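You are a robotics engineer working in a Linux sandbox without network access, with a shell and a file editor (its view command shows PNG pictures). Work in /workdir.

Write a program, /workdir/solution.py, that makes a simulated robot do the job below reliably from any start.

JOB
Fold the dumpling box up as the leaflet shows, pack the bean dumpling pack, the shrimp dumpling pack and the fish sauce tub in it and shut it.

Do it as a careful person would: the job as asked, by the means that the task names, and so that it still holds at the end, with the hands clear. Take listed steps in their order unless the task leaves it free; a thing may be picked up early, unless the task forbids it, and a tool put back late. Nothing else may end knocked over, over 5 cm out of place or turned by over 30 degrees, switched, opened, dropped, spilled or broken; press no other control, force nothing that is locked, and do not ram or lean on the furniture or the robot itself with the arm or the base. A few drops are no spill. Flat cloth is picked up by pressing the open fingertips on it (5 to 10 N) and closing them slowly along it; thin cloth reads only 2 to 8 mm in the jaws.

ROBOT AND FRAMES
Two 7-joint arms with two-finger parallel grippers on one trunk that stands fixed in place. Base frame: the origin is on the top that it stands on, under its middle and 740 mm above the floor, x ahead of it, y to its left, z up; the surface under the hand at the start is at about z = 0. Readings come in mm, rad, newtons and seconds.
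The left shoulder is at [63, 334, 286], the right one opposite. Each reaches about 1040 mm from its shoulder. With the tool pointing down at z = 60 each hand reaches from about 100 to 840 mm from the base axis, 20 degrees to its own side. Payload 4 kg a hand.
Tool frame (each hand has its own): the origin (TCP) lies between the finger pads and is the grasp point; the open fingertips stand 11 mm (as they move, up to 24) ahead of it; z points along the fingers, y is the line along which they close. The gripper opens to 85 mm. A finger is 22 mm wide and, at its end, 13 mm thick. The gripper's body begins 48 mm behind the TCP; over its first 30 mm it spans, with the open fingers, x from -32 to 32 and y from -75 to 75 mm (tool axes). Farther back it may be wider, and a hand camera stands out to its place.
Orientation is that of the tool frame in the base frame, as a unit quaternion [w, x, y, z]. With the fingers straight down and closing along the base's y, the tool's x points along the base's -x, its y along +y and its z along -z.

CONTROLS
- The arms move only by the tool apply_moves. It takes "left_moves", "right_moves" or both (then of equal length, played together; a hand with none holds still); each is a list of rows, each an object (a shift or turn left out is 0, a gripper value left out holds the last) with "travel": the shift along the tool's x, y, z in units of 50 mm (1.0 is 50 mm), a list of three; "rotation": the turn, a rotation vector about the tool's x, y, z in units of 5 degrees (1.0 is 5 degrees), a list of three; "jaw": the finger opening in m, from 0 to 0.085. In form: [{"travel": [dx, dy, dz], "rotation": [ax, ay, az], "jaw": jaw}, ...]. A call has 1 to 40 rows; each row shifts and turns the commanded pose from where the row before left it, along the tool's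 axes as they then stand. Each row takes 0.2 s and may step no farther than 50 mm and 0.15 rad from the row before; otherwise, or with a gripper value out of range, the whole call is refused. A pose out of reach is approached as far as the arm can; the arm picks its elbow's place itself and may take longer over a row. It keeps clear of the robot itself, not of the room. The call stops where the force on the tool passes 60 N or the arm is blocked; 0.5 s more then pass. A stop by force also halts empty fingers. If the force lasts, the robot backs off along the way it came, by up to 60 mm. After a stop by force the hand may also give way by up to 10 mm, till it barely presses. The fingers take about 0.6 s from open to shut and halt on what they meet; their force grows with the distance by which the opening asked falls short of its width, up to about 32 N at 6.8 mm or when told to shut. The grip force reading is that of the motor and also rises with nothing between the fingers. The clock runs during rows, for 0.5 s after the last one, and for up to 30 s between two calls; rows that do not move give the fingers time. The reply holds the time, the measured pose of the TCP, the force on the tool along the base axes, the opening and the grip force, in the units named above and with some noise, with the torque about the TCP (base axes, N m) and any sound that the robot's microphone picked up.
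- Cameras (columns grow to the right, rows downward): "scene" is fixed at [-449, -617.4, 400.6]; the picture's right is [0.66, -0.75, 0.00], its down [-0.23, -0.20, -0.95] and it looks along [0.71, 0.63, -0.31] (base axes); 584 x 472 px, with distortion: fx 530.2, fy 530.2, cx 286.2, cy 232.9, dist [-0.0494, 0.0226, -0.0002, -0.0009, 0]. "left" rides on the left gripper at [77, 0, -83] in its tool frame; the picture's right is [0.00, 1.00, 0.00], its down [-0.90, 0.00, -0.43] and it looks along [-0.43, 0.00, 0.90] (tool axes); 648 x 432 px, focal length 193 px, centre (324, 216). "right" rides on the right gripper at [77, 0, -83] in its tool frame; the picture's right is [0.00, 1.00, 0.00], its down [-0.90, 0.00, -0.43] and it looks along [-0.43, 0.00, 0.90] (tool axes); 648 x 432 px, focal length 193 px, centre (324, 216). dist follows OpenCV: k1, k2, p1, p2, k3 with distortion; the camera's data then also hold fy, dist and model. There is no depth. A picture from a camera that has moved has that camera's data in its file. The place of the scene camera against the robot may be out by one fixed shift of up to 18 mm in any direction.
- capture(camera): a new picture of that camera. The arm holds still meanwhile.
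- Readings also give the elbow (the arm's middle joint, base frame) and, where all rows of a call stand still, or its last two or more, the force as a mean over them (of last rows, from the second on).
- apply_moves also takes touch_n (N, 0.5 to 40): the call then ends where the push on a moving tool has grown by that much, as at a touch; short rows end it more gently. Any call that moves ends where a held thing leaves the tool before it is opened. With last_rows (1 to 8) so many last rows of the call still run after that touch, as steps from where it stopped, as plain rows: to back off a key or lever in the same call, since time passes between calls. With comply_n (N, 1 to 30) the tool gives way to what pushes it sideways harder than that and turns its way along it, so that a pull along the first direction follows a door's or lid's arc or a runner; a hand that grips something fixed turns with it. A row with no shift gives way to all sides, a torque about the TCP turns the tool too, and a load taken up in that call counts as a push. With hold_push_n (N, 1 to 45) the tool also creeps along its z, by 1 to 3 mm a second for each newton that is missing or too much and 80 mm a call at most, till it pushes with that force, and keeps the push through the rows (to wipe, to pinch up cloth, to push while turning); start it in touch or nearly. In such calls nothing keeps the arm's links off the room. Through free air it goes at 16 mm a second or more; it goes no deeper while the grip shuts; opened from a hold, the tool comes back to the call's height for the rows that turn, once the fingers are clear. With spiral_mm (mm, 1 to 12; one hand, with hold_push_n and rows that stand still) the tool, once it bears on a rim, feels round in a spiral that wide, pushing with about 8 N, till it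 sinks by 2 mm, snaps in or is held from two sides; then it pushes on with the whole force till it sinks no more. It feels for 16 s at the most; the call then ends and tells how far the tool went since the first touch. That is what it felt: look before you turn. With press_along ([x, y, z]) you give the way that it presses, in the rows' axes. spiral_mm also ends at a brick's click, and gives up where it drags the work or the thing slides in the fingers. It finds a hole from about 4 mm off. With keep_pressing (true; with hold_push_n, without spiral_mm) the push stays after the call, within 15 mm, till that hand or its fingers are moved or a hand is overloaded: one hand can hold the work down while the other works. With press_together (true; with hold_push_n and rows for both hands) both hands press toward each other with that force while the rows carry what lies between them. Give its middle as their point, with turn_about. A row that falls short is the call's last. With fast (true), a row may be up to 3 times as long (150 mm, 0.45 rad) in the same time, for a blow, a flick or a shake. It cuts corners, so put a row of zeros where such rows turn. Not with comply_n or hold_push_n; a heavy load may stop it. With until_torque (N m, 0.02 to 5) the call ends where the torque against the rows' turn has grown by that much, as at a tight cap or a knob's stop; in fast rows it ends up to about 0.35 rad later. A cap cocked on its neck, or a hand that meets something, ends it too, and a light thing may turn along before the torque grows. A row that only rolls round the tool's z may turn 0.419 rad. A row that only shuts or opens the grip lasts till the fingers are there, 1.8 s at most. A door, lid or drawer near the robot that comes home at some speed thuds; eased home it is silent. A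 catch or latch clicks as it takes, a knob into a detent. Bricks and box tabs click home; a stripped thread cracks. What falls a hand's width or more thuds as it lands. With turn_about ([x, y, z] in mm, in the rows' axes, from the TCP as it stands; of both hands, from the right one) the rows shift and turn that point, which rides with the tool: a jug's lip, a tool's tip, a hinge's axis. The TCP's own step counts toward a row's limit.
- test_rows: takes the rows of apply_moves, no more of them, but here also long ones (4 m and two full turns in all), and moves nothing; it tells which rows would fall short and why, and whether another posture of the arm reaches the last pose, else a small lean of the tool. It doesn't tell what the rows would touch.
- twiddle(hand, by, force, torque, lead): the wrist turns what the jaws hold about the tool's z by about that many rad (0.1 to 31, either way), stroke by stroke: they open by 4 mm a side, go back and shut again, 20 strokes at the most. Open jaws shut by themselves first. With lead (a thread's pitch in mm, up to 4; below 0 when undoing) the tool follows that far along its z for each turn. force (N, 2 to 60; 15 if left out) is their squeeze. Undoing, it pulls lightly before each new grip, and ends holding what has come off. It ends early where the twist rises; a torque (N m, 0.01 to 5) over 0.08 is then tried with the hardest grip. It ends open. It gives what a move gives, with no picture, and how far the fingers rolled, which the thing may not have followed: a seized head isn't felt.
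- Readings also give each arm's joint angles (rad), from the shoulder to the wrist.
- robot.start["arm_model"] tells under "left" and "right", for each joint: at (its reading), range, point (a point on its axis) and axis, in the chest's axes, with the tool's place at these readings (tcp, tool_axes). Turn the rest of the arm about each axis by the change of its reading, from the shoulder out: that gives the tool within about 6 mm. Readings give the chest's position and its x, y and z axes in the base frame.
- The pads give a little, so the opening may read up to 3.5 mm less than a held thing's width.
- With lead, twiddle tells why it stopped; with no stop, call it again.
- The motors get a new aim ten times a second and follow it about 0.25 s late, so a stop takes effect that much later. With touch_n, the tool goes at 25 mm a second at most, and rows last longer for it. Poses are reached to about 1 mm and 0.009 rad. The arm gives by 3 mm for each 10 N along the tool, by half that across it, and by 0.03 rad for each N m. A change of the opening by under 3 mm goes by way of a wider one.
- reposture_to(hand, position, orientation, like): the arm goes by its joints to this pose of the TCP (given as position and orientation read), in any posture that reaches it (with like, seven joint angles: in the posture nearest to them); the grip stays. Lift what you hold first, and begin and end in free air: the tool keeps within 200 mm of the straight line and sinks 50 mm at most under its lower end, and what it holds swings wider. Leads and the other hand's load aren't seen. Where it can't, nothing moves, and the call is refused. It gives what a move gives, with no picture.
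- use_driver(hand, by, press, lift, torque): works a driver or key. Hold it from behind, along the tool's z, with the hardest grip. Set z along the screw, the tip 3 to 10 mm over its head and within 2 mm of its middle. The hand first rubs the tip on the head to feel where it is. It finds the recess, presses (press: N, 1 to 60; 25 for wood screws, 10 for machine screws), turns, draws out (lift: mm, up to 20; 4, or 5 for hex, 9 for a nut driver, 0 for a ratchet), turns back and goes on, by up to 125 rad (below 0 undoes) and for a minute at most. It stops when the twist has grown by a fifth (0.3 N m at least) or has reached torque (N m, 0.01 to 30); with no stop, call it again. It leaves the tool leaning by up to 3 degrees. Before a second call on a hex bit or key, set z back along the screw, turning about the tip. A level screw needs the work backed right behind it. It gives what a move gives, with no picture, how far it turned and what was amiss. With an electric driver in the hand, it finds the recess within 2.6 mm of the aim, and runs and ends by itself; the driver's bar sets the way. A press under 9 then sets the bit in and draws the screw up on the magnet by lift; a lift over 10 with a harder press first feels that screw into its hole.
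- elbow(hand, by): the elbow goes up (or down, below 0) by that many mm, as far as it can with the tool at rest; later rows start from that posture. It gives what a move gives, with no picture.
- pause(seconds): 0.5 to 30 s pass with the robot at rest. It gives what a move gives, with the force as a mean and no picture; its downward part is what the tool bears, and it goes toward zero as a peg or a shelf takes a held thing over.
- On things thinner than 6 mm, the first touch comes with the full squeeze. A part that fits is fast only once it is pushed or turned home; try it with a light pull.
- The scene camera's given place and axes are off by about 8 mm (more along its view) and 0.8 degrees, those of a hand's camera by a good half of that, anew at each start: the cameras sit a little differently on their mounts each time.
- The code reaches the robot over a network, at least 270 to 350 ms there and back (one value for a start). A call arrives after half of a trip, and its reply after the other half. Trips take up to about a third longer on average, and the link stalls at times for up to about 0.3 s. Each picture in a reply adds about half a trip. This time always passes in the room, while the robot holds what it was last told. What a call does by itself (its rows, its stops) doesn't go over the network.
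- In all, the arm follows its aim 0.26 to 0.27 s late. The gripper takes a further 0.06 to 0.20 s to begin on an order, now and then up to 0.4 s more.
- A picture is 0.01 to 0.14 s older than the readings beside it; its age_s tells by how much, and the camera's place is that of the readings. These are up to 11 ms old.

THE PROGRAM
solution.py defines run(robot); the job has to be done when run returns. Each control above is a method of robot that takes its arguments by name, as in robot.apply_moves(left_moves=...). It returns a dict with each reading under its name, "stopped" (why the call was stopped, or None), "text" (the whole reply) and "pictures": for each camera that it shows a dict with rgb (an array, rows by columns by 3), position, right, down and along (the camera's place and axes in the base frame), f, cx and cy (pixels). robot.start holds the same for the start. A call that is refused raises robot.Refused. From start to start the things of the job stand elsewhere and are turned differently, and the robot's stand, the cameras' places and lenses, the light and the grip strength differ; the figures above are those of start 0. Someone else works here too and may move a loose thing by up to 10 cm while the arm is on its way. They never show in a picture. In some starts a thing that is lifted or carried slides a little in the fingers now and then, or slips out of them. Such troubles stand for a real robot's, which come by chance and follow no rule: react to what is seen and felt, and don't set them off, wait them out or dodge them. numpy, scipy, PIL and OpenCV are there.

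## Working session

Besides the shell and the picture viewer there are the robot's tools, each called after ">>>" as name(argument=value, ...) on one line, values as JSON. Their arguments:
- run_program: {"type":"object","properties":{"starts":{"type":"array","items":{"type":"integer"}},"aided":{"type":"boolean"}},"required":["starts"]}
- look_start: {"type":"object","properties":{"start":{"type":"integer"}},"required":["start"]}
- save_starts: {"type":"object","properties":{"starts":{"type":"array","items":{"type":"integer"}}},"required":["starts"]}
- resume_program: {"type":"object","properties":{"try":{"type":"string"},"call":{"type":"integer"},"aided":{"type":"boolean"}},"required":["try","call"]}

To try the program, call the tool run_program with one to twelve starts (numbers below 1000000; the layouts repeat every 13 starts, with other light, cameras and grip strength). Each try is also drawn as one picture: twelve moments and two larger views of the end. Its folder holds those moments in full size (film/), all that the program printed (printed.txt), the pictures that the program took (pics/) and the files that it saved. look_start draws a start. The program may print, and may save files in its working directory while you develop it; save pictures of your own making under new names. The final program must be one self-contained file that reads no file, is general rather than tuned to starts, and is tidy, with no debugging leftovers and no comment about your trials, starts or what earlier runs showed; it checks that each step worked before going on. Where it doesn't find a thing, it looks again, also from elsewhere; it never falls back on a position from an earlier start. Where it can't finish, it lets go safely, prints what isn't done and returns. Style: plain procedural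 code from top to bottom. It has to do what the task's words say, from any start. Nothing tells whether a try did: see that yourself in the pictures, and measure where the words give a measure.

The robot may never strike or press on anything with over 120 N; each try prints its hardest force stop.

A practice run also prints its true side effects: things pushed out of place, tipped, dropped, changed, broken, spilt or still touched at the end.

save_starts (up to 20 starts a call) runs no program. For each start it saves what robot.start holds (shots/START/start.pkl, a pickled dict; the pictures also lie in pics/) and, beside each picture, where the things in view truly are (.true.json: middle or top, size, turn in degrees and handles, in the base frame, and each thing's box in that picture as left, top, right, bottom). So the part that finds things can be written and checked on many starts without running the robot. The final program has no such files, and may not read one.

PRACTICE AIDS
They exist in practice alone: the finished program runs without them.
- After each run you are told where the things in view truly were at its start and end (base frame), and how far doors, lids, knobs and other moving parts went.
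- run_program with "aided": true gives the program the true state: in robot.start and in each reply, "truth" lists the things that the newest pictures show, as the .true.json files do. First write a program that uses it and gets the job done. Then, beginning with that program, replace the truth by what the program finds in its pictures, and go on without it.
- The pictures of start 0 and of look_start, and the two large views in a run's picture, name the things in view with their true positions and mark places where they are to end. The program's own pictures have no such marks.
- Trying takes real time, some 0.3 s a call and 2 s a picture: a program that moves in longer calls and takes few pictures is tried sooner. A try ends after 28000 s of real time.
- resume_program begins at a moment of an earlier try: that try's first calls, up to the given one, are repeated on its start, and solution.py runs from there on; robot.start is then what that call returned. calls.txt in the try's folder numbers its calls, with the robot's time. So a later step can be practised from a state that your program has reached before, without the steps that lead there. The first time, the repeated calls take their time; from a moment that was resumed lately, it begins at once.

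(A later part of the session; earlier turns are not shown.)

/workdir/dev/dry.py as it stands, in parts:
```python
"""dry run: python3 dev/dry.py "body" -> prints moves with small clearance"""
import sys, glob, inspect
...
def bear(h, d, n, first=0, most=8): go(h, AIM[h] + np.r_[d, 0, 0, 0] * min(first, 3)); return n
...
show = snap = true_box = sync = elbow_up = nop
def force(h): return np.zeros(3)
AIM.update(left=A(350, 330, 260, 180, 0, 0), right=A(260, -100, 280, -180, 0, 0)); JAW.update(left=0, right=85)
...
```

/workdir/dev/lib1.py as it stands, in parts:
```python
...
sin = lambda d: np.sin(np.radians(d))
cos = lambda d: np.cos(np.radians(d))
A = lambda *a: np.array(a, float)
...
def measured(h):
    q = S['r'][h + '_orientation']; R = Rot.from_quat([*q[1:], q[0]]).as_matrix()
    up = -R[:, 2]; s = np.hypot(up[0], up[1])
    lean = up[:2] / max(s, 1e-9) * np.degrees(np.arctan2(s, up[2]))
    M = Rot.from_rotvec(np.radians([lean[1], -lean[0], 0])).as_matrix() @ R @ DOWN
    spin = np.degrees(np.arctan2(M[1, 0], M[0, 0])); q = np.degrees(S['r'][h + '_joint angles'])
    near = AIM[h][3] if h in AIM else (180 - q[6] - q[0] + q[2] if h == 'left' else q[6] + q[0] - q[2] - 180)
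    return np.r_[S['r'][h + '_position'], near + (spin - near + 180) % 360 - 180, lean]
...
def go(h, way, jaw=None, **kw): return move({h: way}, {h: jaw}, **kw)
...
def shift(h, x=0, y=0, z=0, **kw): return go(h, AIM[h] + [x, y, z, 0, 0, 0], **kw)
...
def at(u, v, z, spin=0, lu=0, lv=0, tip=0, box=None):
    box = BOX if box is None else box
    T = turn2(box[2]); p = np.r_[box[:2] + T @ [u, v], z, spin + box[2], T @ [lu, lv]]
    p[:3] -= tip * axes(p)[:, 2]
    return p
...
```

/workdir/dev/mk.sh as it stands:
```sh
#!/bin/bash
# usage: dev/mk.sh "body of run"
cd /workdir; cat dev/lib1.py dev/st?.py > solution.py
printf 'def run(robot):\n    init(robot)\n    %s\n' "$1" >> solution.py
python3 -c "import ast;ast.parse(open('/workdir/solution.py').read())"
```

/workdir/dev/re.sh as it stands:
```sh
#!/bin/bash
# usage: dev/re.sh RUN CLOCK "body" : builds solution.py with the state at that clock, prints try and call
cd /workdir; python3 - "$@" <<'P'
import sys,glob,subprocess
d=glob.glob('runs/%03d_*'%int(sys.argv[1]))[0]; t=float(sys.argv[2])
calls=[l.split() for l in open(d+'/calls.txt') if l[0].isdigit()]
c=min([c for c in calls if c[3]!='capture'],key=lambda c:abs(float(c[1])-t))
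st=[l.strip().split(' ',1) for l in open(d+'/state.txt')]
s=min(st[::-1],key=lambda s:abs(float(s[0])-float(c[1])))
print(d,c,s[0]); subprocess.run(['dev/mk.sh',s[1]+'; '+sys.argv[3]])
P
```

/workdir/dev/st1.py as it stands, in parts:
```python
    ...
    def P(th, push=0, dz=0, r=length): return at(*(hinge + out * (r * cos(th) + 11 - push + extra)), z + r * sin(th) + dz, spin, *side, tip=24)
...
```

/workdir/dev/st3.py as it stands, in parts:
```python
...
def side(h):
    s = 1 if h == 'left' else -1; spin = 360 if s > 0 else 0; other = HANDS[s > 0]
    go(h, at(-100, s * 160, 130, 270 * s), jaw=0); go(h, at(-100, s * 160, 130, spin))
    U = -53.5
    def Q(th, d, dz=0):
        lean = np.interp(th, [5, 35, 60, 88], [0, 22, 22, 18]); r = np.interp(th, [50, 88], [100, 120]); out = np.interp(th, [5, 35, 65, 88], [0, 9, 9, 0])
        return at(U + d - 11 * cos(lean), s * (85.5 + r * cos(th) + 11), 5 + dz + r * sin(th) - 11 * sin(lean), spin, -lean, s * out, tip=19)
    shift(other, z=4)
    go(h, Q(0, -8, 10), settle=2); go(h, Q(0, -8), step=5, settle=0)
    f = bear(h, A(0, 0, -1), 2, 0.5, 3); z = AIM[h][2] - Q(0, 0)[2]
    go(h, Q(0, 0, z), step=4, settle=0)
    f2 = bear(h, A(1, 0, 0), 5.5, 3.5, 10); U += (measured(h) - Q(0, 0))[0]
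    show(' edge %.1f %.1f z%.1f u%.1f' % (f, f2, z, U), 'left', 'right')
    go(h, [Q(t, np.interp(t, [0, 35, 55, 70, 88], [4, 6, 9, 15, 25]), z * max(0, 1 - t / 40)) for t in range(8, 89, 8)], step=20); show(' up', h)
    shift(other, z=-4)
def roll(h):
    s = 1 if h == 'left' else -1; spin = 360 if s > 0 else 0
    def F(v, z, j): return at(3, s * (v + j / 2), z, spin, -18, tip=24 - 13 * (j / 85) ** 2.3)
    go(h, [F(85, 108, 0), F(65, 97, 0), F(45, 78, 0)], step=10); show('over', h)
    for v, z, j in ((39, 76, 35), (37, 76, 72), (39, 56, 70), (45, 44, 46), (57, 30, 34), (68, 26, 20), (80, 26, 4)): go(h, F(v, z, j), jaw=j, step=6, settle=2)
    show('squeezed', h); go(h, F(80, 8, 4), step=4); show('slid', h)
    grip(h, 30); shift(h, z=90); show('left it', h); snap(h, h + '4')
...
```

View /workdir/tmp/a.png

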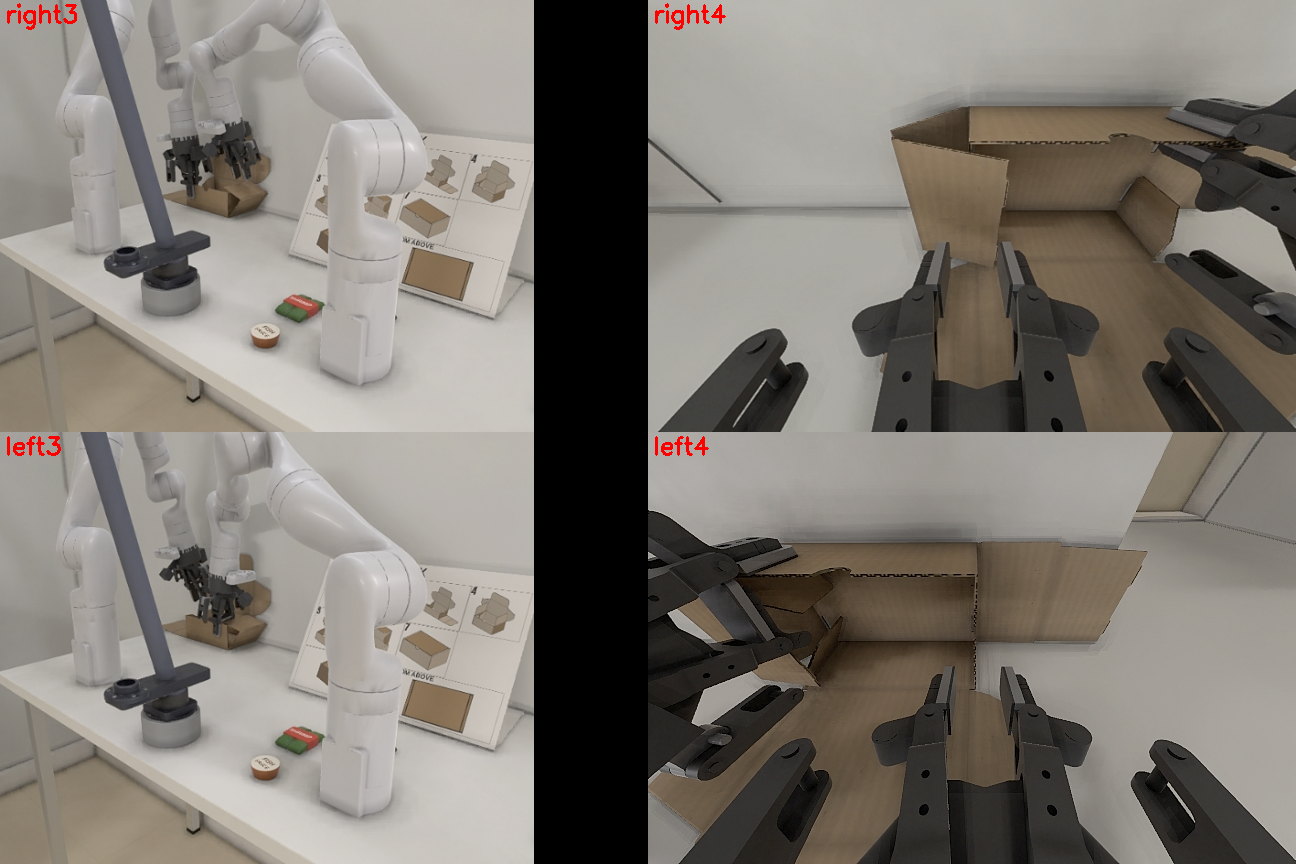

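```bash
cd /workdir && python3 - <<'E'
s=open('dev/st3.py').read()
i=s.index("    U = -53.5"); j=s.index("def roll")
s=s[:i]+'''    def P(th, push=0, dz=0): return at(U + push - 11, s * (85.5 + 62 * cos(th) - 9), dz + 62 * sin(th), spin, tip=24)
    U = -53.5; shift(other, z=4)
    go(h, P(0, -7, 10), settle=2); go(h, P(0, -7), step=5, settle=0)
    f = bear(h, A(0, 0, -1), 2, 0.5, 3); z = AIM[h][2] - P(0)[2]
    go(h, P(0, 0, z), step=4, settle=0)
    f2 = bear(h, A(1, 0, 0), 5.5, 3.5, 10); U += (measured(h) - P(0))[0]
    show(' edge %.1f %.1f z%.1f u%.1f' % (f, f2, z, U), 'left', 'right')
    go(h, [P(t, 4.5, z) for t in (12, 25, 38, 52)] + [P(52, 4.5, z), P(52, -25)], step=30); shift(other, z=-4); show('free')
    def Q(th, d):
        lean = np.interp(th, [45, 88], [35, 18]); r = np.interp(th, [45, 88], [100, 120]); out = np.interp(th, [50, 88], [12, 0])
        return at(-49.5 + d - 11 * cos(lean), s * (85.5 + r * cos(th) + 11), 4 + r * sin(th) - 11 * sin(lean), spin, -lean, s * out, tip=24)
    go(h, [Q(25, -30), Q(7, -20)]); go(h, Q(7, 7), step=8); show('under', h)
    go(h, [Q(t, np.interp(t, [20, 60, 88], [8, 12, 25])) for t in range(16, 89, 8)], step=14); show(' up', h)
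'''+s[j:]
open('dev/st3.py','w').write(s)
s=open('dev/dry.py').read()
s=s.replace("def force(h)","def measured(h): return AIM[h]\ndef force(h)")
open('dev/dry.py','w').write(s)
E
python3 dev/dry.py "BOX[:]=446,345,0; LEAF[:]=285,67; JAW.update(left=0); AIM['left']=at(-53.5,57,57,270,0,8); AIM['right']=at(-60,-100,140,-270,-15); side('right'); roll('right'); hold('right'); let_go('left'); side('left'); roll('left')"
dev/re.sh 26 283 "snap('right'); true_box(); side('right'); roll('right'); hold('right'); let_go('left'); snap('left'); true_box(); side('left'); roll('left'); let_go('right'); snap('right','a'); snap('scene','b'); show('free')"
```

```text
['st3.py:24'] {'r-leaf': 2}
['st3.py:24'] {'r-leaf': -2}
['st3.py:25'] {'r-leaf': 0}
['st3.py:30'] {'hands': 11}
runs/026_start0 ['129', '282.9', 's', 'apply_moves'] 282.9
```

>>> resume_program(try="runs/026_start0", call=129, aided=true)

```text
start 0: the program ran to its end; ended at 416 s after 68 calls; force stops 0; side effects: none; picture: runs/034_start0/film.png
truly, at the start (base frame, mm): dumpling box middle [168.0, 161.0, 1.0], turned -90.0 degrees; bean dumpling pack middle [183.0, -280.0, 9.0], turned 75.0 degrees; dumpling box inside top [172.0, 161.0, 2.0], turned -90.0 degrees; shrimp dumpling pack middle [122.0, -185.0, 9.0], turned 179.0 degrees; fish sauce tub middle [15.0, -201.0, 9.0], turned -102.0 degrees; dumpling box right lid wing middle [342.0, 58.0, 1.0], turned to 0.0 degrees (shut 90.0, open 0.0); leaflet middle [394.0, -228.0, 133.0], turned -89.0 degrees; dumpling box right back ear middle [254.0, 54.0, 1.0], turned to 0.0 degrees (shut 90.0, open 0.0); dumpling box lid middle [341.0, 161.0, 1.0], turned to -0.0 degrees (shut 90.0, open 0.0); dumpling box tuck flap middle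 [425.0, 162.0, 1.0], turned to -0.0 degrees (shut 90.0, open 0.0); dumpling box back wall middle [255.0, 161.0, 1.0], turned to -0.0 degrees (shut 90.0, open 0.0); dumpling box right outer wall middle [168.0, 41.0, 1.0], turned to -0.0 degrees (shut 90.0, open 0.0); dumpling box right wall top middle [168.0, 4.0, 1.0], turned to 0.0 degrees (shut 90.0, open 0.0); dumpling box right inner wall middle [168.0, -31.0, 1.0], turned to 0.0 degrees (shut 90.0, open 0.0); dumpling box left lid wing middle [342.0, 264.0, 1.0], turned to 0.0 degrees (shut 90.0, open 0.0); dumpling box left back ear middle [253.0, 268.0, 1.0], turned to 0.0 degrees (shut 90.0, open 0.0)
truly, at the end (base frame, mm): dumpling box middle [409.0, 343.0, 11.0], turned -90.0 degrees; dumpling box inside top [412.0, 343.0, 13.0], turned -90.0 degrees; shrimp dumpling pack middle [122.0, -185.0, 9.0], turned 179.0 degrees; fish sauce tub middle [15.0, -201.0, 9.0], turned -102.0 degrees; dumpling box left lid wing middle [483.0, 446.0, 141.0], turned to 0.3 degrees (shut 90.0, open 0.0); dumpling box left back ear middle [445.0, 426.0, 58.0], turned to 92.1 degrees (shut 90.0, open 0.0); dumpling box right back ear middle [445.0, 261.0, 58.0], turned to 92.2 degrees (shut 90.0, open 0.0); dumpling box right front ear middle [363.0, 261.0, 40.0], turned to 92.7 degrees (shut 90.0, open 0.0); dumpling box lid middle [483.0, 343.0, 140.0], turned to 3.5 degrees (shut 90.0, open 0.0); dumpling box right lid wing middle [483.0, 240.0, 141.0], turned to 0.1 degrees (shut 90.0, open 0.0); dumpling box back wall middle [468.0, 343.0, 55.0], turned to 66.8 degrees (shut 90.0, open 0.0); dumpling box left front ear middle [363.0, 426.0, 40.0], turned to 92.1 degrees (shut 90.0, open 0.0); dumpling box front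 wall middle [341.0, 343.0, 31.0], turned to 75.5 degrees (shut 90.0, open 0.0); dumpling box left outer wall middle [408.0, 463.0, 11.0], turned to 0.2 degrees (shut 90.0, open 0.0); dumpling box right outer wall middle [409.0, 223.0, 11.0], turned to 0.2 degrees (shut 90.0, open 0.0); dumpling box left wall top middle [408.0, 499.0, 12.0], turned to 0.2 degrees (shut 90.0, open 0.0)
truly, parts that move: dumpling box right lid wing turns from 90 (shut) to 0 (open) degrees: 0 at the start, 0 to 0.2 on the way, 0.1 at the end; dumpling box right back ear turns from 90 (shut) to 0 (open) degrees: 0 at the start, 0 to 92.3 on the way, 92.2 at the end; dumpling box lid turns from 90 (shut) to 0 (open) degrees: -0 at the start, -0 to 3.5 on the way, 3.5 at the end; dumpling box tuck flap turns from 90 (shut) to 0 (open) degrees: -0 at the start, -0 to 1.2 on the way, 1.1 at the end; dumpling box back wall turns from 90 (shut) to 0 (open) degrees: -0 at the start, -0 to 91.5 on the way, 66.8 at the end; dumpling box right outer wall turns from 90 (shut) to 0 (open) degrees: -0 at the start, -0 to 0.3 on the way, 0.2 at the end; dumpling box right wall top turns from 90 (shut) to 0 (open) degrees: 0 at the start, -0.1 to 0 on the way, -0.1 at the end; dumpling box right inner wall turns from 90 (shut) to 0 (open) degrees: 0 at the start, -0.2 to 0 on the way, -0.2 at the end
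=90 lbe=92 lfe=172 rbe=90 rfe=104 ([445.0, 344.0, 1.0], 0.0, 0) | r [ -41.4 -101.   142.9] e[ 1.  -0.3 -0.5] F[ 0.   0.2 -0.2] g0.0 q[-0.4  1.   1.7] 
over t319 bw=90 fw=90 lbe=92 lfe=172 rbe=90 rfe=104 tf=1 ([445.0, 344.0, 1.0], 0.0, 0) | r [ -4.1 -44.6  99.8] e[ 0.3  0.4 -1. ] F[-0.2 -0.3  0.8] g0.0 q[-0.4  0.6  1.8] 
squeezed t332 bw=90 fw=90 lbe=92 lfe=172 rbe=92 rfe=94 ([445.0, 344.0, 1.0], 0.0, 0) | r [ -4.  -80.7  48.7] e[ 0.4  1.3 -0.1] F[-0.1 -0.1 -0.4] g3.6 q[-0.3  0.9  1.7] 
slid t334 bw=90 fw=90 lbe=92 lfe=172 rbe=92 rfe=93 ([445.0, 344.0, 1.0], 0.0, 0) | r [ -3.8 -80.5  31. ] e[0.6 1.5 0.2] F[ 0.1 -0.7 -0.9] g3.6 q[-0.3  0.9  1.7] 
left it t338 bw=90 fw=90 lbe=92 lfe=172 rbe=92 rfe=93 tf=1 ([445.0, 344.0, 1.0], 0.0, 0) | r [ -4.4 -80.1 120.3] e[ 0.   1.9 -0.5] F[ 0.2 -0.4 -0.2] g29.8 q[-0.4  0.8  1.8] 
hold t354 bw=90 fw=90 lbe=92 lfe=172 rbe=92 rfe=93 ([446.0, 344.0, 1.0], 0.0, 0) | l [-51.   58.7  52.7] e[-1.5  0.7  0.7] F[-3.8  1.2  3.3] g7.6 q[ 0.   2.2 -0.9] | r [-53.4 -54.3  53.9] e[-2.9  0.7  1.9] F[-7.4 -2.4  2.4] g2.2 q[ 0.5  0.9 -2.4] 
 edge 1.2 5.4 z-1.9 u-54.3 t375 bw=90 fw=89 lbe=92 lfe=104 rbe=92 rfe=93 ([446.0, 345.0, 2.0], 0.0, 0) | l [-65.3 138.7  24. ] e[-4.3  0.2  1.9] F[-5.4  0.5  3.9] g0.0 q[ 0.4  2.2 -2.1] | r [-54.7 -54.6  55.3] e[-3.2  1.4 -0.7] F[-6.   1.1 -0.6] g2.2 q[ 0.5  0.9 -2.4] 
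free t378 bw=90 fw=90 lbe=92 lfe=104 rbe=92 rfe=93 ([446.0, 345.0, 1.0], 0.0, 0) 
under t383 bw=90 fw=90 lfe=104 rbe=92 rfe=93 ([446.0, 345.0, 1.0], 0.0, 0) | l [-66.4 200.   30.2] e[-1.2 -0.4  1.2] F[0.1 0.3 0.4] g0.0 q[-0.9  2.3 -0.8] 
 up t387 bw=90 fw=90 lbe=92 lfe=104 rbe=92 rfe=93 ([446.0, 345.0, 1.0], 0.0, 0) | l [-44.2 100.9 144.1] e[-1.8  0.2  0.7] F[-0.3 -1.   0.6] g0.0 q[ 0.   2.3 -2.3] 
over t391 bw=90 fw=90 lbe=92 lfe=104 rbe=92 rfe=93 tf=1 ([446.0, 345.0, 1.0], 0.0, 0) | l [ -6.8  44.7 102.5] e[-2.4 -0.3  1.7] F[-1.4  0.2  0. ] g0.0 q[ 0.   2.3 -2.5] 
squeezed t403 bw=90 fw=90 lbe=92 lfe=94 rbe=92 rfe=93 ([446.0, 345.0, 1.0], 0.0, 0) | l [-5.1 81.1 50.3] e[-0.7 -0.9  1.5] F[-0.2 -0.  -0. ] g4.0 q[-0.2  2.3 -2.3] 
slid t405 bw=90 fw=90 lbe=92 lfe=92 rbe=92 rfe=93 ([446.0, 345.0, 1.0], 0.0, 0) | l [-6.1 81.7 31.7] e[-1.7 -0.3  0.9] F[ 0.1  0.7 -0.1] g4.0 q[-0.3  2.3 -2.3] 
left it t409 bw=90 fw=90 lbe=92 lfe=92 rbe=92 rfe=93 tf=1 ([446.0, 345.0, 1.0], 0.0, 0) | l [ -5.7  79.3 122.2] e[-1.3 -2.7  1.4] F[0.7 0.1 0.4] g29.6 q[ 0.   2.3 -2.5] 
free t414 bw=67 fw=76 lbe=92 lfe=92 l=4 rbe=92 rfe=93 ([409.0, 343.0, 11.0], 0.0, 11)
```

```bash
cd /workdir; ls; cat dev/lib1.py; cat dev/mk.sh; cat dev/re.sh
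```

```text
dev
pics
runs
shots
solution.py
start0
tmp
import numpy as np, cv2, pickle
from scipy.spatial.transform import Rotation as Rot
np.set_printoptions(precision=1, suppress=True, linewidth=170)
HANDS = ('left', 'right')
DOWN = np.diag([-1.0, 1.0, -1.0])
WALL = 500
S = {}; AIM = {}; JAW = {}; BOX = np.zeros(3)
sin = lambda d: np.sin(np.radians(d))
cos = lambda d: np.cos(np.radians(d))
A = lambda *a: np.array(a, float)
def turn2(d): return np.array([[cos(d), -sin(d)], [sin(d), cos(d)]])
def axes(p):
    return Rot.from_rotvec(np.radians([-p[5], p[4], 0])).as_matrix() @ Rot.from_rotvec(np.radians([0, 0, p[3]])).as_matrix() @ DOWN
def measured(h):
    q = S['r'][h + '_orientation']; R = Rot.from_quat([*q[1:], q[0]]).as_matrix()
    up = -R[:, 2]; s = np.hypot(up[0], up[1])
    lean = up[:2] / max(s, 1e-9) * np.degrees(np.arctan2(s, up[2]))
    M = Rot.from_rotvec(np.radians([lean[1], -lean[0], 0])).as_matrix() @ R @ DOWN
    spin = np.degrees(np.arctan2(M[1, 0], M[0, 0])); q = np.degrees(S['r'][h + '_joint angles'])
    near = AIM[h][3] if h in AIM else (180 - q[6] - q[0] + q[2] if h == 'left' else q[6] + q[0] - q[2] - 180)
    return np.r_[S['r'][h + '_position'], near + (spin - near + 180) % 360 - 180, lean]
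def force(h): return np.array(S['r'].get(h + '_mean force') or S['r'][h + '_wrist_force'], float)
def init(robot):
    S['robot'] = robot; S['r'] = robot.start
    if 'left_position' not in robot.start: S['r'] = robot.pause(seconds=0.5)
    for h in HANDS: AIM[h] = measured(h); JAW[h] = S['r'][h + '_finger_gap']
def row(a, b):
    R = axes(a)
    return {'travel': (R.T @ (b[:3] - a[:3]) / 50).tolist(), 'rotation': (np.degrees(Rot.from_matrix(R.T @ axes(b)).as_rotvec()) / 5).tolist()}
def move(ways, jaw={}, step=40, settle=1, **kw):
    ways = {h: np.vstack([AIM[h], w]) for h, w in ways.items()}
    rows = {h: [] for h in ways}; ends = {h: [] for h in ways}
    for i in range(len(next(iter(ways.values()))) - 1):
        n = int(np.ceil(max(max(np.linalg.norm(w[i+1, :3] - w[i, :3]) / step, np.linalg.norm(w[i+1, 3:] - w[i, 3:]) / 8, 1) for w in ways.values())))
        for h, w in ways.items():
            ps = np.linspace(w[i], w[i+1], n + 1)
            rows[h] += [row(a, b) for a, b in zip(ps, ps[1:])]; ends[h] += list(ps[1:])
    for h in ways:
        rows[h] += [{} for _ in range(settle)]; ends[h] += [ends[h][-1]] * settle
        if jaw.get(h) is not None: rows[h][0]['jaw'] = jaw[h] / 1000; JAW[h] = jaw[h]
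    for h in ways:
        w = np.array([e[:3] - 310 * axes(e)[:, 2] for e in ends[h]]); d = np.linalg.norm(w - [60, 330 if h == 'left' else -330, 286], axis=1)
        if w[:, 0].max() > WALL - 58 or d.min() < 262 or d.max() > 730:
            print('WRIST', h, ways[h][-1], 'x %.0f d %.0f..%.0f' % (w[:, 0].max(), d.min(), d.max()))
            if w[:, 0].max() > WALL - 50: raise SystemExit
    for i in range(0, len(rows[h]), 40):
        r = S['r'] = S['robot'].apply_moves(**{h + '_moves': rows[h][i:i+40] for h in ways}, **kw)
        for h in ways: AIM[h] = ends[h][i:i+40][-1].copy()
        if 'out of reach' in r['text'] or 'leant' in r['text']:
            print('SHORT', {h: w[-1] for h, w in ways.items()}, note()); snap('scene', 'short'); raise SystemExit
        if r['stopped'] or 'hold_push_n' in kw:
            for h in ways: AIM[h] = measured(h)
            if 'held thing' in str(r['stopped']):
                print('LEFT', note()); n = i + int(r['stopped'].split('row ')[1].split()[0])
                return _move({h: ends[h][min(n, len(ends[h]) - 1):] for h in ways}, {h: JAW[h] for h in ways}, step, 0, **kw)
            if r['stopped'] and 'touch_n' not in kw: print('STOP', {h: w[-1] for h, w in ways.items()}, r['stopped'], note()); snap('scene', 'stop'); raise SystemExit
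            break
    return r
_move = move
def move(*a, **k):
    log(); r = _move(*a, **k); log(); return r
def log(): open('state.txt', 'a').write('%.1f AIM.update(left=A%r, right=A%r); JAW.update(%r); BOX[:] = %r\n' % (S['r']['clock'], *(tuple(np.round(AIM[h], 2).tolist()) for h in HANDS), {h: float(j) for h, j in JAW.items()}, BOX.tolist()))
def go(h, way, jaw=None, **kw): return move({h: way}, {h: jaw}, **kw)
def exact(h, p, **kw):
    go(h, p, settle=2, **kw)
def shift(h, x=0, y=0, z=0, **kw): return go(h, AIM[h] + [x, y, z, 0, 0, 0], **kw)
def grip(h, jaw): return go(h, AIM[h], jaw=jaw, settle=4)
def elbow_up(h):
    if abs(S['r'][h + '_joint angles'][2]) > 0.3: S['r'] = S['robot'].elbow(hand=h, by=300); sync(h)
def sync(h): pass
def at(u, v, z, spin=0, lu=0, lv=0, tip=0, box=None):
    box = BOX if box is None else box
    T = turn2(box[2]); p = np.r_[box[:2] + T @ [u, v], z, spin + box[2], T @ [lu, lv]]
    p[:3] -= tip * axes(p)[:, 2]
    return p
def local(p): return np.r_[turn2(-BOX[2]) @ (p[:2] - BOX[:2]), p[2]]
def posture(h, p):
    side = 1 if h == 'left' else -1
    w = p[:3] - 310 * axes(p)[:, 2] - [60, 330 * side, 286]; az = np.degrees(np.arctan2(w[1], w[0]))
    like = [-side * np.radians(az), 0.4, 0, 1.8, 0, 0.9, np.pi - side * np.radians(p[3] - az)]
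    q = Rot.from_matrix(axes(p)).as_quat()
    S['r'] = S['robot'].reposture_to(hand=h, position=p[:3].tolist(), orientation=[q[3], *q[:3]], like=like)
    AIM[h] = p.copy(); sync(h)
def bear(h, d, n, first=0, most=8):
    d = np.r_[d, 0, 0, 0]; k = 3.0 if abs(d[2]) > 0.5 else 1.7; gone = 0; s = first
    for _ in range(6):
        go(h, AIM[h] + d * s, step=5, settle=3); gone += s
        f = -force(h) @ d[:3]
        if abs(f - n) < 0.5 + 0.2 * n or gone >= most: break
        s = min(np.clip((n - f) / k, -4, 4) + (0.7 if f < 0.8 else 0), most - gone)
    return f
def press(h, p, n=20):
    go(h, p + [0, 0, 12, 0, 0, 0], jaw=0, settle=2); sync(h)
    go(h, p, step=6, settle=0); bear(h, A(0, 0, -1), n, n / 3, 14)
def unpress(h, up=30):
    shift(h, z=up, settle=2); sync(h)
def easy(p):
    while np.linalg.norm(p[:3] - 310 * axes(p)[:, 2] - [60, 330, 286]) < 290: p = p + [0, 0, 0, 0, 1, 0]
    return p
# ---- dev only
def note(): return [l[:70] for l in S['r']['text'].split('\n') if not l.startswith(('left_', 'right_', 'chest', 'clock', 'left joints', 'right joints', 'hardest', 'stops so'))] or ''
def things(): return {t['name'].replace('dumpling box ', ''): t for t in S['r'].get('truth', [])}
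def show(tag, *hs):
    T = things()
    ab = lambda n: ''.join(w[0] for w in n.split())
    b = T.get('dumpling box')
    print('%s t%.0f' % (tag, S['r']['clock']), ' '.join('%s=%.0f' % (ab(n), t['now']) for n, t in sorted(T.items()) if abs(t.get('now', 0)) > 1), b and (b['centre'], b['yaw'] + 90, b['tilt']),
          *['| %s %s e%s F%s g%.1f q%s' % (h[0], local(measured(h)), measured(h)[:3] - AIM[h][:3], force(h), S['r'][h + '_finger_gap'], np.round(np.array(S['r'][h + '_joint angles'])[[2, 3, 6]], 1)) for h in hs], note())
def snap(cam, name=None):
    r = S['robot'].capture(camera=cam)
    if name: pickle.dump((r, S['r']), open(name + '.pkl', 'wb'))
    if 'truth' in r: S['r'] = dict(S['r'], truth=r['truth'])
    return r
def true_box():
    T = things(); b = T['dumpling box']; yaw = b['yaw'] + 90
    BOX[:] = b['centre'][0], b['centre'][1], (yaw + 180) % 360 - 180
#!/bin/bash
# usage: dev/mk.sh "body of run"
cd /workdir; cat dev/lib1.py dev/st?.py > solution.py
printf 'def run(robot):\n    init(robot)\n    %s\n' "$1" >> solution.py
python3 -c "import ast;ast.parse(open('/workdir/solution.py').read())"
#!/bin/bash
# usage: dev/re.sh RUN CLOCK "body" : builds solution.py with the state at that clock, prints try and call
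cd /workdir; python3 - "$@" <<'P'
import sys,glob,subprocess
d=glob.glob('runs/%03d_*'%int(sys.argv[1]))[0]; t=float(sys.argv[2])
calls=[l.split() for l in open(d+'/calls.txt') if l[0].isdigit()]
c=min([c for c in calls if c[3]!='capture'],key=lambda c:abs(float(c[1])-t))
st=[l.strip().split(' ',1) for l in open(d+'/state.txt')]
s=min(st[::-1],key=lambda s:abs(float(s[0])-float(c[1])))
print(d,c,s[0]); subprocess.run(['dev/mk.sh',s[1]+'; '+sys.argv[3]])
P
```

```bash
cd /workdir; cat dev/st1.py dev/st2.py dev/st3.py
```

```text
def lift_flat(h, hinge, out, length, spin, last, lean=0):
    hinge, out = A(*hinge), A(*out); side = A(-out[1], out[0]) * lean; z = abs(11 * sin(lean)) * 1.1; extra = 0
    def P(th, push=0, dz=0, r=length): return at(*(hinge + out * (r * cos(th) + 11 - push + extra)), z + r * sin(th) + dz, spin, *side, tip=24)
    d = np.r_[-turn2(BOX[2]) @ out, 0]
    for attempt in range(3):
        go(h, P(0, -7, 10), settle=2); go(h, P(0, -7), step=5, settle=0)
        f = bear(h, A(0, 0, -1), 2.5, 0.5); z += AIM[h][2] - P(0)[2]
        go(h, P(0, 0), step=4, settle=0)
        f2 = bear(h, d, 7.5, 3.5, 10); extra -= (measured(h) - P(0, 0))[:3] @ d
        show(' edge %.1f %.1f z%.1f x%.1f' % (f, f2, z, extra), h)
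        go(h, [P(t, 4.5) for t in range(0, 31, 5)], step=6, settle=3); show(' s1', h)
        if -force(h) @ d > 3: break
    go(h, [P(30, -15), P(0, -8, 1), P(8, 3, -0.11 * length)], step=10, settle=0)
    go(h, [P(t, 3, -0.135 * length) for t in range(10, 65, 5)], step=6); show(' s2', h)
    if last: go(h, [P(t, 0, 1, 0.75 * length) for t in np.linspace(80, last, 9)], step=8, settle=2); show(' over', h)
    return P
def start():
    for h in HANDS:
        p = AIM[h].copy(); p[0] = 330; p[2] = 300
        p[1] = min(p[1], -120) if h == 'right' else p[1]
        go(h, p)
    posture('right', A(260, -100, 280, -180, 0, 0)); posture('left', A(350, 330, 260, 180, 0, 0)); show('start', 'left', 'right')
def drag(goal):
    go('right', A(220, 60, 200, -180, 0, 0), jaw=85); snap('right'); snap('scene')
    for i in range(4):
        true_box(); e = goal - BOX
        if np.hypot(*e[:2]) < 6 and abs(e[2]) < 2: break
        go('right', at(90, 0, 30, -180), settle=2); sync('right')
        go('right', at(90, 0, 13, -180), step=6, settle=0); bear('right', A(0, 0, -1), 3, 1)
        go('right', at(90, 0, AIM['right'][2], -180, box=goal + 0.15 * e), step=25, settle=2); show('drag', 'right')
        unpress('right', 20)
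    shift('right', z=80)
def phase1():
    true_box()
    posture('right', at(-20, -40, 130, 0))
    go('right', at(-140, 0, 70), jaw=30)
    go('left', at(100, 20, 80, 180, 20), jaw=0)
    press('left', at(28, 10, 6, 180, 25, tip=24))
    P = lift_flat('right', (-53.5, 0), (-1, 0), 68, 0, 146)
    go('right', [P(t, 0, 6, 55) for t in (130, 110, 90)] + [P(90, -15, 40)], step=15); show('front', 'right')
    unpress('left'); true_box()
    go('left', at(110, 60, 60, 180, 20, 10))
    go('right', at(0, -120, 150, 0)); posture('right', at(40, -140, 150, -270, -15)); go('right', at(70, -150, 60, -270, -15), jaw=0)
    press('left', at(92, 40, 6, 180, 20, 10, tip=24))
    P = lift_flat('right', (80, -83.3), (0, -1), 48, -270, 180, -15)
    go('right', [P(t, 0, 4, 36) for t in (160, 135, 110, 90)] + [P(90, -15, 40)], step=15); show('rear', 'right')
    unpress('left', 70); true_box()
    go('left', [at(95, 150, 100, 270, 20), at(90, 150, 60, 270, 20)])
    go('right', at(85, -35, 100, -270, 0, -8))
    press('right', at(85, -30, 3, -270, 0, -8, tip=24))
    P = lift_flat('left', (76, 83.3), (0, 1), 48, 270, 180, -20)
    go('left', [P(t, 0, 4, 36) for t in (160, 135, 110, 90)] + [P(90, -15, 40)], step=15); show('lear', 'left')
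    unpress('right', 90); true_box()

def holder(b):
    lean = np.interp(WALL - b[0], [60, 150, 290], [-1.5, 4, 30])
    return at(-54 + 56 * sin(lean), 45, 1 + 56 * cos(lean), 270, lean, 0, box=b)
def phase2(Y=315):
    true_box()
    go('left', [at(90, 110, 130, 180, 15), at(30, 65, 150, 270, 26)], jaw=85)
    go('right', [at(90, -70, 120, -180, 15), at(106, -80, 76, -180, 20)], jaw=30)
    go('right', at(91, -82.5, 32, -180, 22), settle=2); grip('right', 0); show('ear', 'right'); true_box()
    go('left', at(-20, 45, 105, 270, 30)); go('left', at(-47, 45, 52, 270, 30), settle=2)
    go('left', holder(BOX), jaw=0, settle=5); show('pinch', 'left'); true_box()
    b0 = BOX.copy(); L, R = [], []
    for a in np.linspace(4, 69, 15):
        b = A(min(WALL - 62 - 235 * cos(a), b0[0] + 4 * a), b0[1] + (Y - b0[1]) * np.clip((a - 15) / 50, 0, 1), b0[2] * max(0, 1 - a / 40))
        q = turn2(a) @ A(37.5, 31) + [53.5, 1]
        R.append(at(q[0], -82.5, q[1], -180, 22 - a, box=b)); L.append(holder(b))
    move({'left': L, 'right': R}, step=10); BOX[:] = b; show('carry', 'left', 'right')
    grip('right', 25)
    go('right', [at(q[0] - 25, -85, q[1] + 60, -180, -35, -5), at(-50, -110, 140, -180, -15)]); show('away', 'right')
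def home(Y=345):
    go('right', [at(-40, -90, 140, -270, -15, -10), at(0, -50, 90, -270, -15, -10)], jaw=0)
    go('right', at(10, -40, 16, -270, -15, -10, tip=24), settle=2)
    go('right', at(10, -40, 6, -270, -15, -10, tip=24), step=5); bear('right', A(0, 0, -1), 3, 1); show('base', 'left', 'right')
    bs = np.linspace(BOX, A(WALL - 53.5 - 5, Y, 0), 6)[1:]
    move({'left': [holder(b) for b in bs], 'right': [AIM['right'] + np.r_[(b - BOX)[:2], 0, 0, 0, 0] for b in bs]}, step=10, settle=2); BOX[:] = bs[-1]; show('near', 'left', 'right')
    bear('right', A(0, 0, -1), 4, 0); bear('left', A(1, 0, 0), 8, 3, 16); show('home', 'left', 'right')
    unpress('right', 90); show('home', 'left'); true_box()

def front_ear(h):
    s = 1 if h == 'left' else -1; spin = 270 * s
    P = lambda u, v, z=52: at(u, s * v, z, spin, -1.5, 8 * s)
    go(h, [P(-60, 75, 120), P(-105, 115, 110)], jaw=40); go(h, P(-105, 115), settle=2); sync(h)
    exact(h, [P(-85, 115), P(-65, 110), P(-54.5, 97), P(-54.5, 57)], step=12)
    grip(h, 0); go(h, P(-50.5, 57)); show('flat', 'left', 'right')
def let_go(h, jaw=40):
    shift(h, x=-3.5); grip(h, jaw); shift(h, z=70); sync(h)
def side(h):
    s = 1 if h == 'left' else -1; spin = 360 if s > 0 else 0; other = HANDS[s > 0]
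    go(h, at(-100, s * 160, 130, 270 * s), jaw=0); go(h, at(-100, s * 160, 130, spin))
    def P(th, push=0, dz=0): return at(U + push - 11, s * (85.5 + 62 * cos(th) - 9), dz + 62 * sin(th), spin, tip=24)
    U = -53.5; shift(other, z=4)
    go(h, P(0, -7, 10), settle=2); go(h, P(0, -7), step=5, settle=0)
    f = bear(h, A(0, 0, -1), 2, 0.5, 3); z = AIM[h][2] - P(0)[2]
    go(h, P(0, 0, z), step=4, settle=0)
    f2 = bear(h, A(1, 0, 0), 5.5, 3.5, 10); U += (measured(h) - P(0))[0]
    show(' edge %.1f %.1f z%.1f u%.1f' % (f, f2, z, U), 'left', 'right')
    go(h, [P(t, 4.5, z) for t in (12, 25, 38, 52)] + [P(52, 4.5, z), P(52, -25)], step=30); shift(other, z=-4); show('free')
    def Q(th, d):
        lean = np.interp(th, [45, 88], [35, 18]); r = np.interp(th, [45, 88], [100, 120]); out = np.interp(th, [50, 88], [12, 0])
        return at(-49.5 + d - 11 * cos(lean), s * (85.5 + r * cos(th) + 11), 4 + r * sin(th) - 11 * sin(lean), spin, -lean, s * out, tip=24)
    go(h, [Q(25, -30), Q(7, -20)]); go(h, Q(7, 7), step=8); show('under', h)
    go(h, [Q(t, np.interp(t, [20, 60, 88], [8, 12, 25])) for t in range(16, 89, 8)], step=14); show(' up', h)
def roll(h):
    s = 1 if h == 'left' else -1; spin = 360 if s > 0 else 0
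    def F(v, z, j): return at(3, s * (v + j / 2), z, spin, -18, tip=24 - 13 * (j / 85) ** 2.3)
    go(h, [F(85, 108, 0), F(65, 97, 0), F(45, 78, 0)], step=10); show('over', h)
    for v, z, j in ((39, 76, 35), (37, 76, 72), (39, 56, 70), (45, 44, 46), (57, 30, 34), (68, 26, 20), (80, 26, 4)): go(h, F(v, z, j), jaw=j, step=6, settle=2)
    show('squeezed', h); go(h, F(80, 8, 4), step=4); show('slid', h)
    grip(h, 30); shift(h, z=90); show('left it', h); snap(h, h + '4')
def hold(h):
    s = 1 if h == 'left' else -1
    P = lambda u, v, z=52: at(u, s * v, z, 270 * s, -1.5, 8 * s)
    go(h, at(-100, s * 160, 130, AIM[h][3])); go(h, [at(-100, s * 160, 130, 270 * s), P(-54.5, 65, 120)], jaw=30); go(h, P(-54.5, 55), settle=2)
    grip(h, 0); go(h, P(-50.5, 55)); show('hold', 'left', 'right')
```

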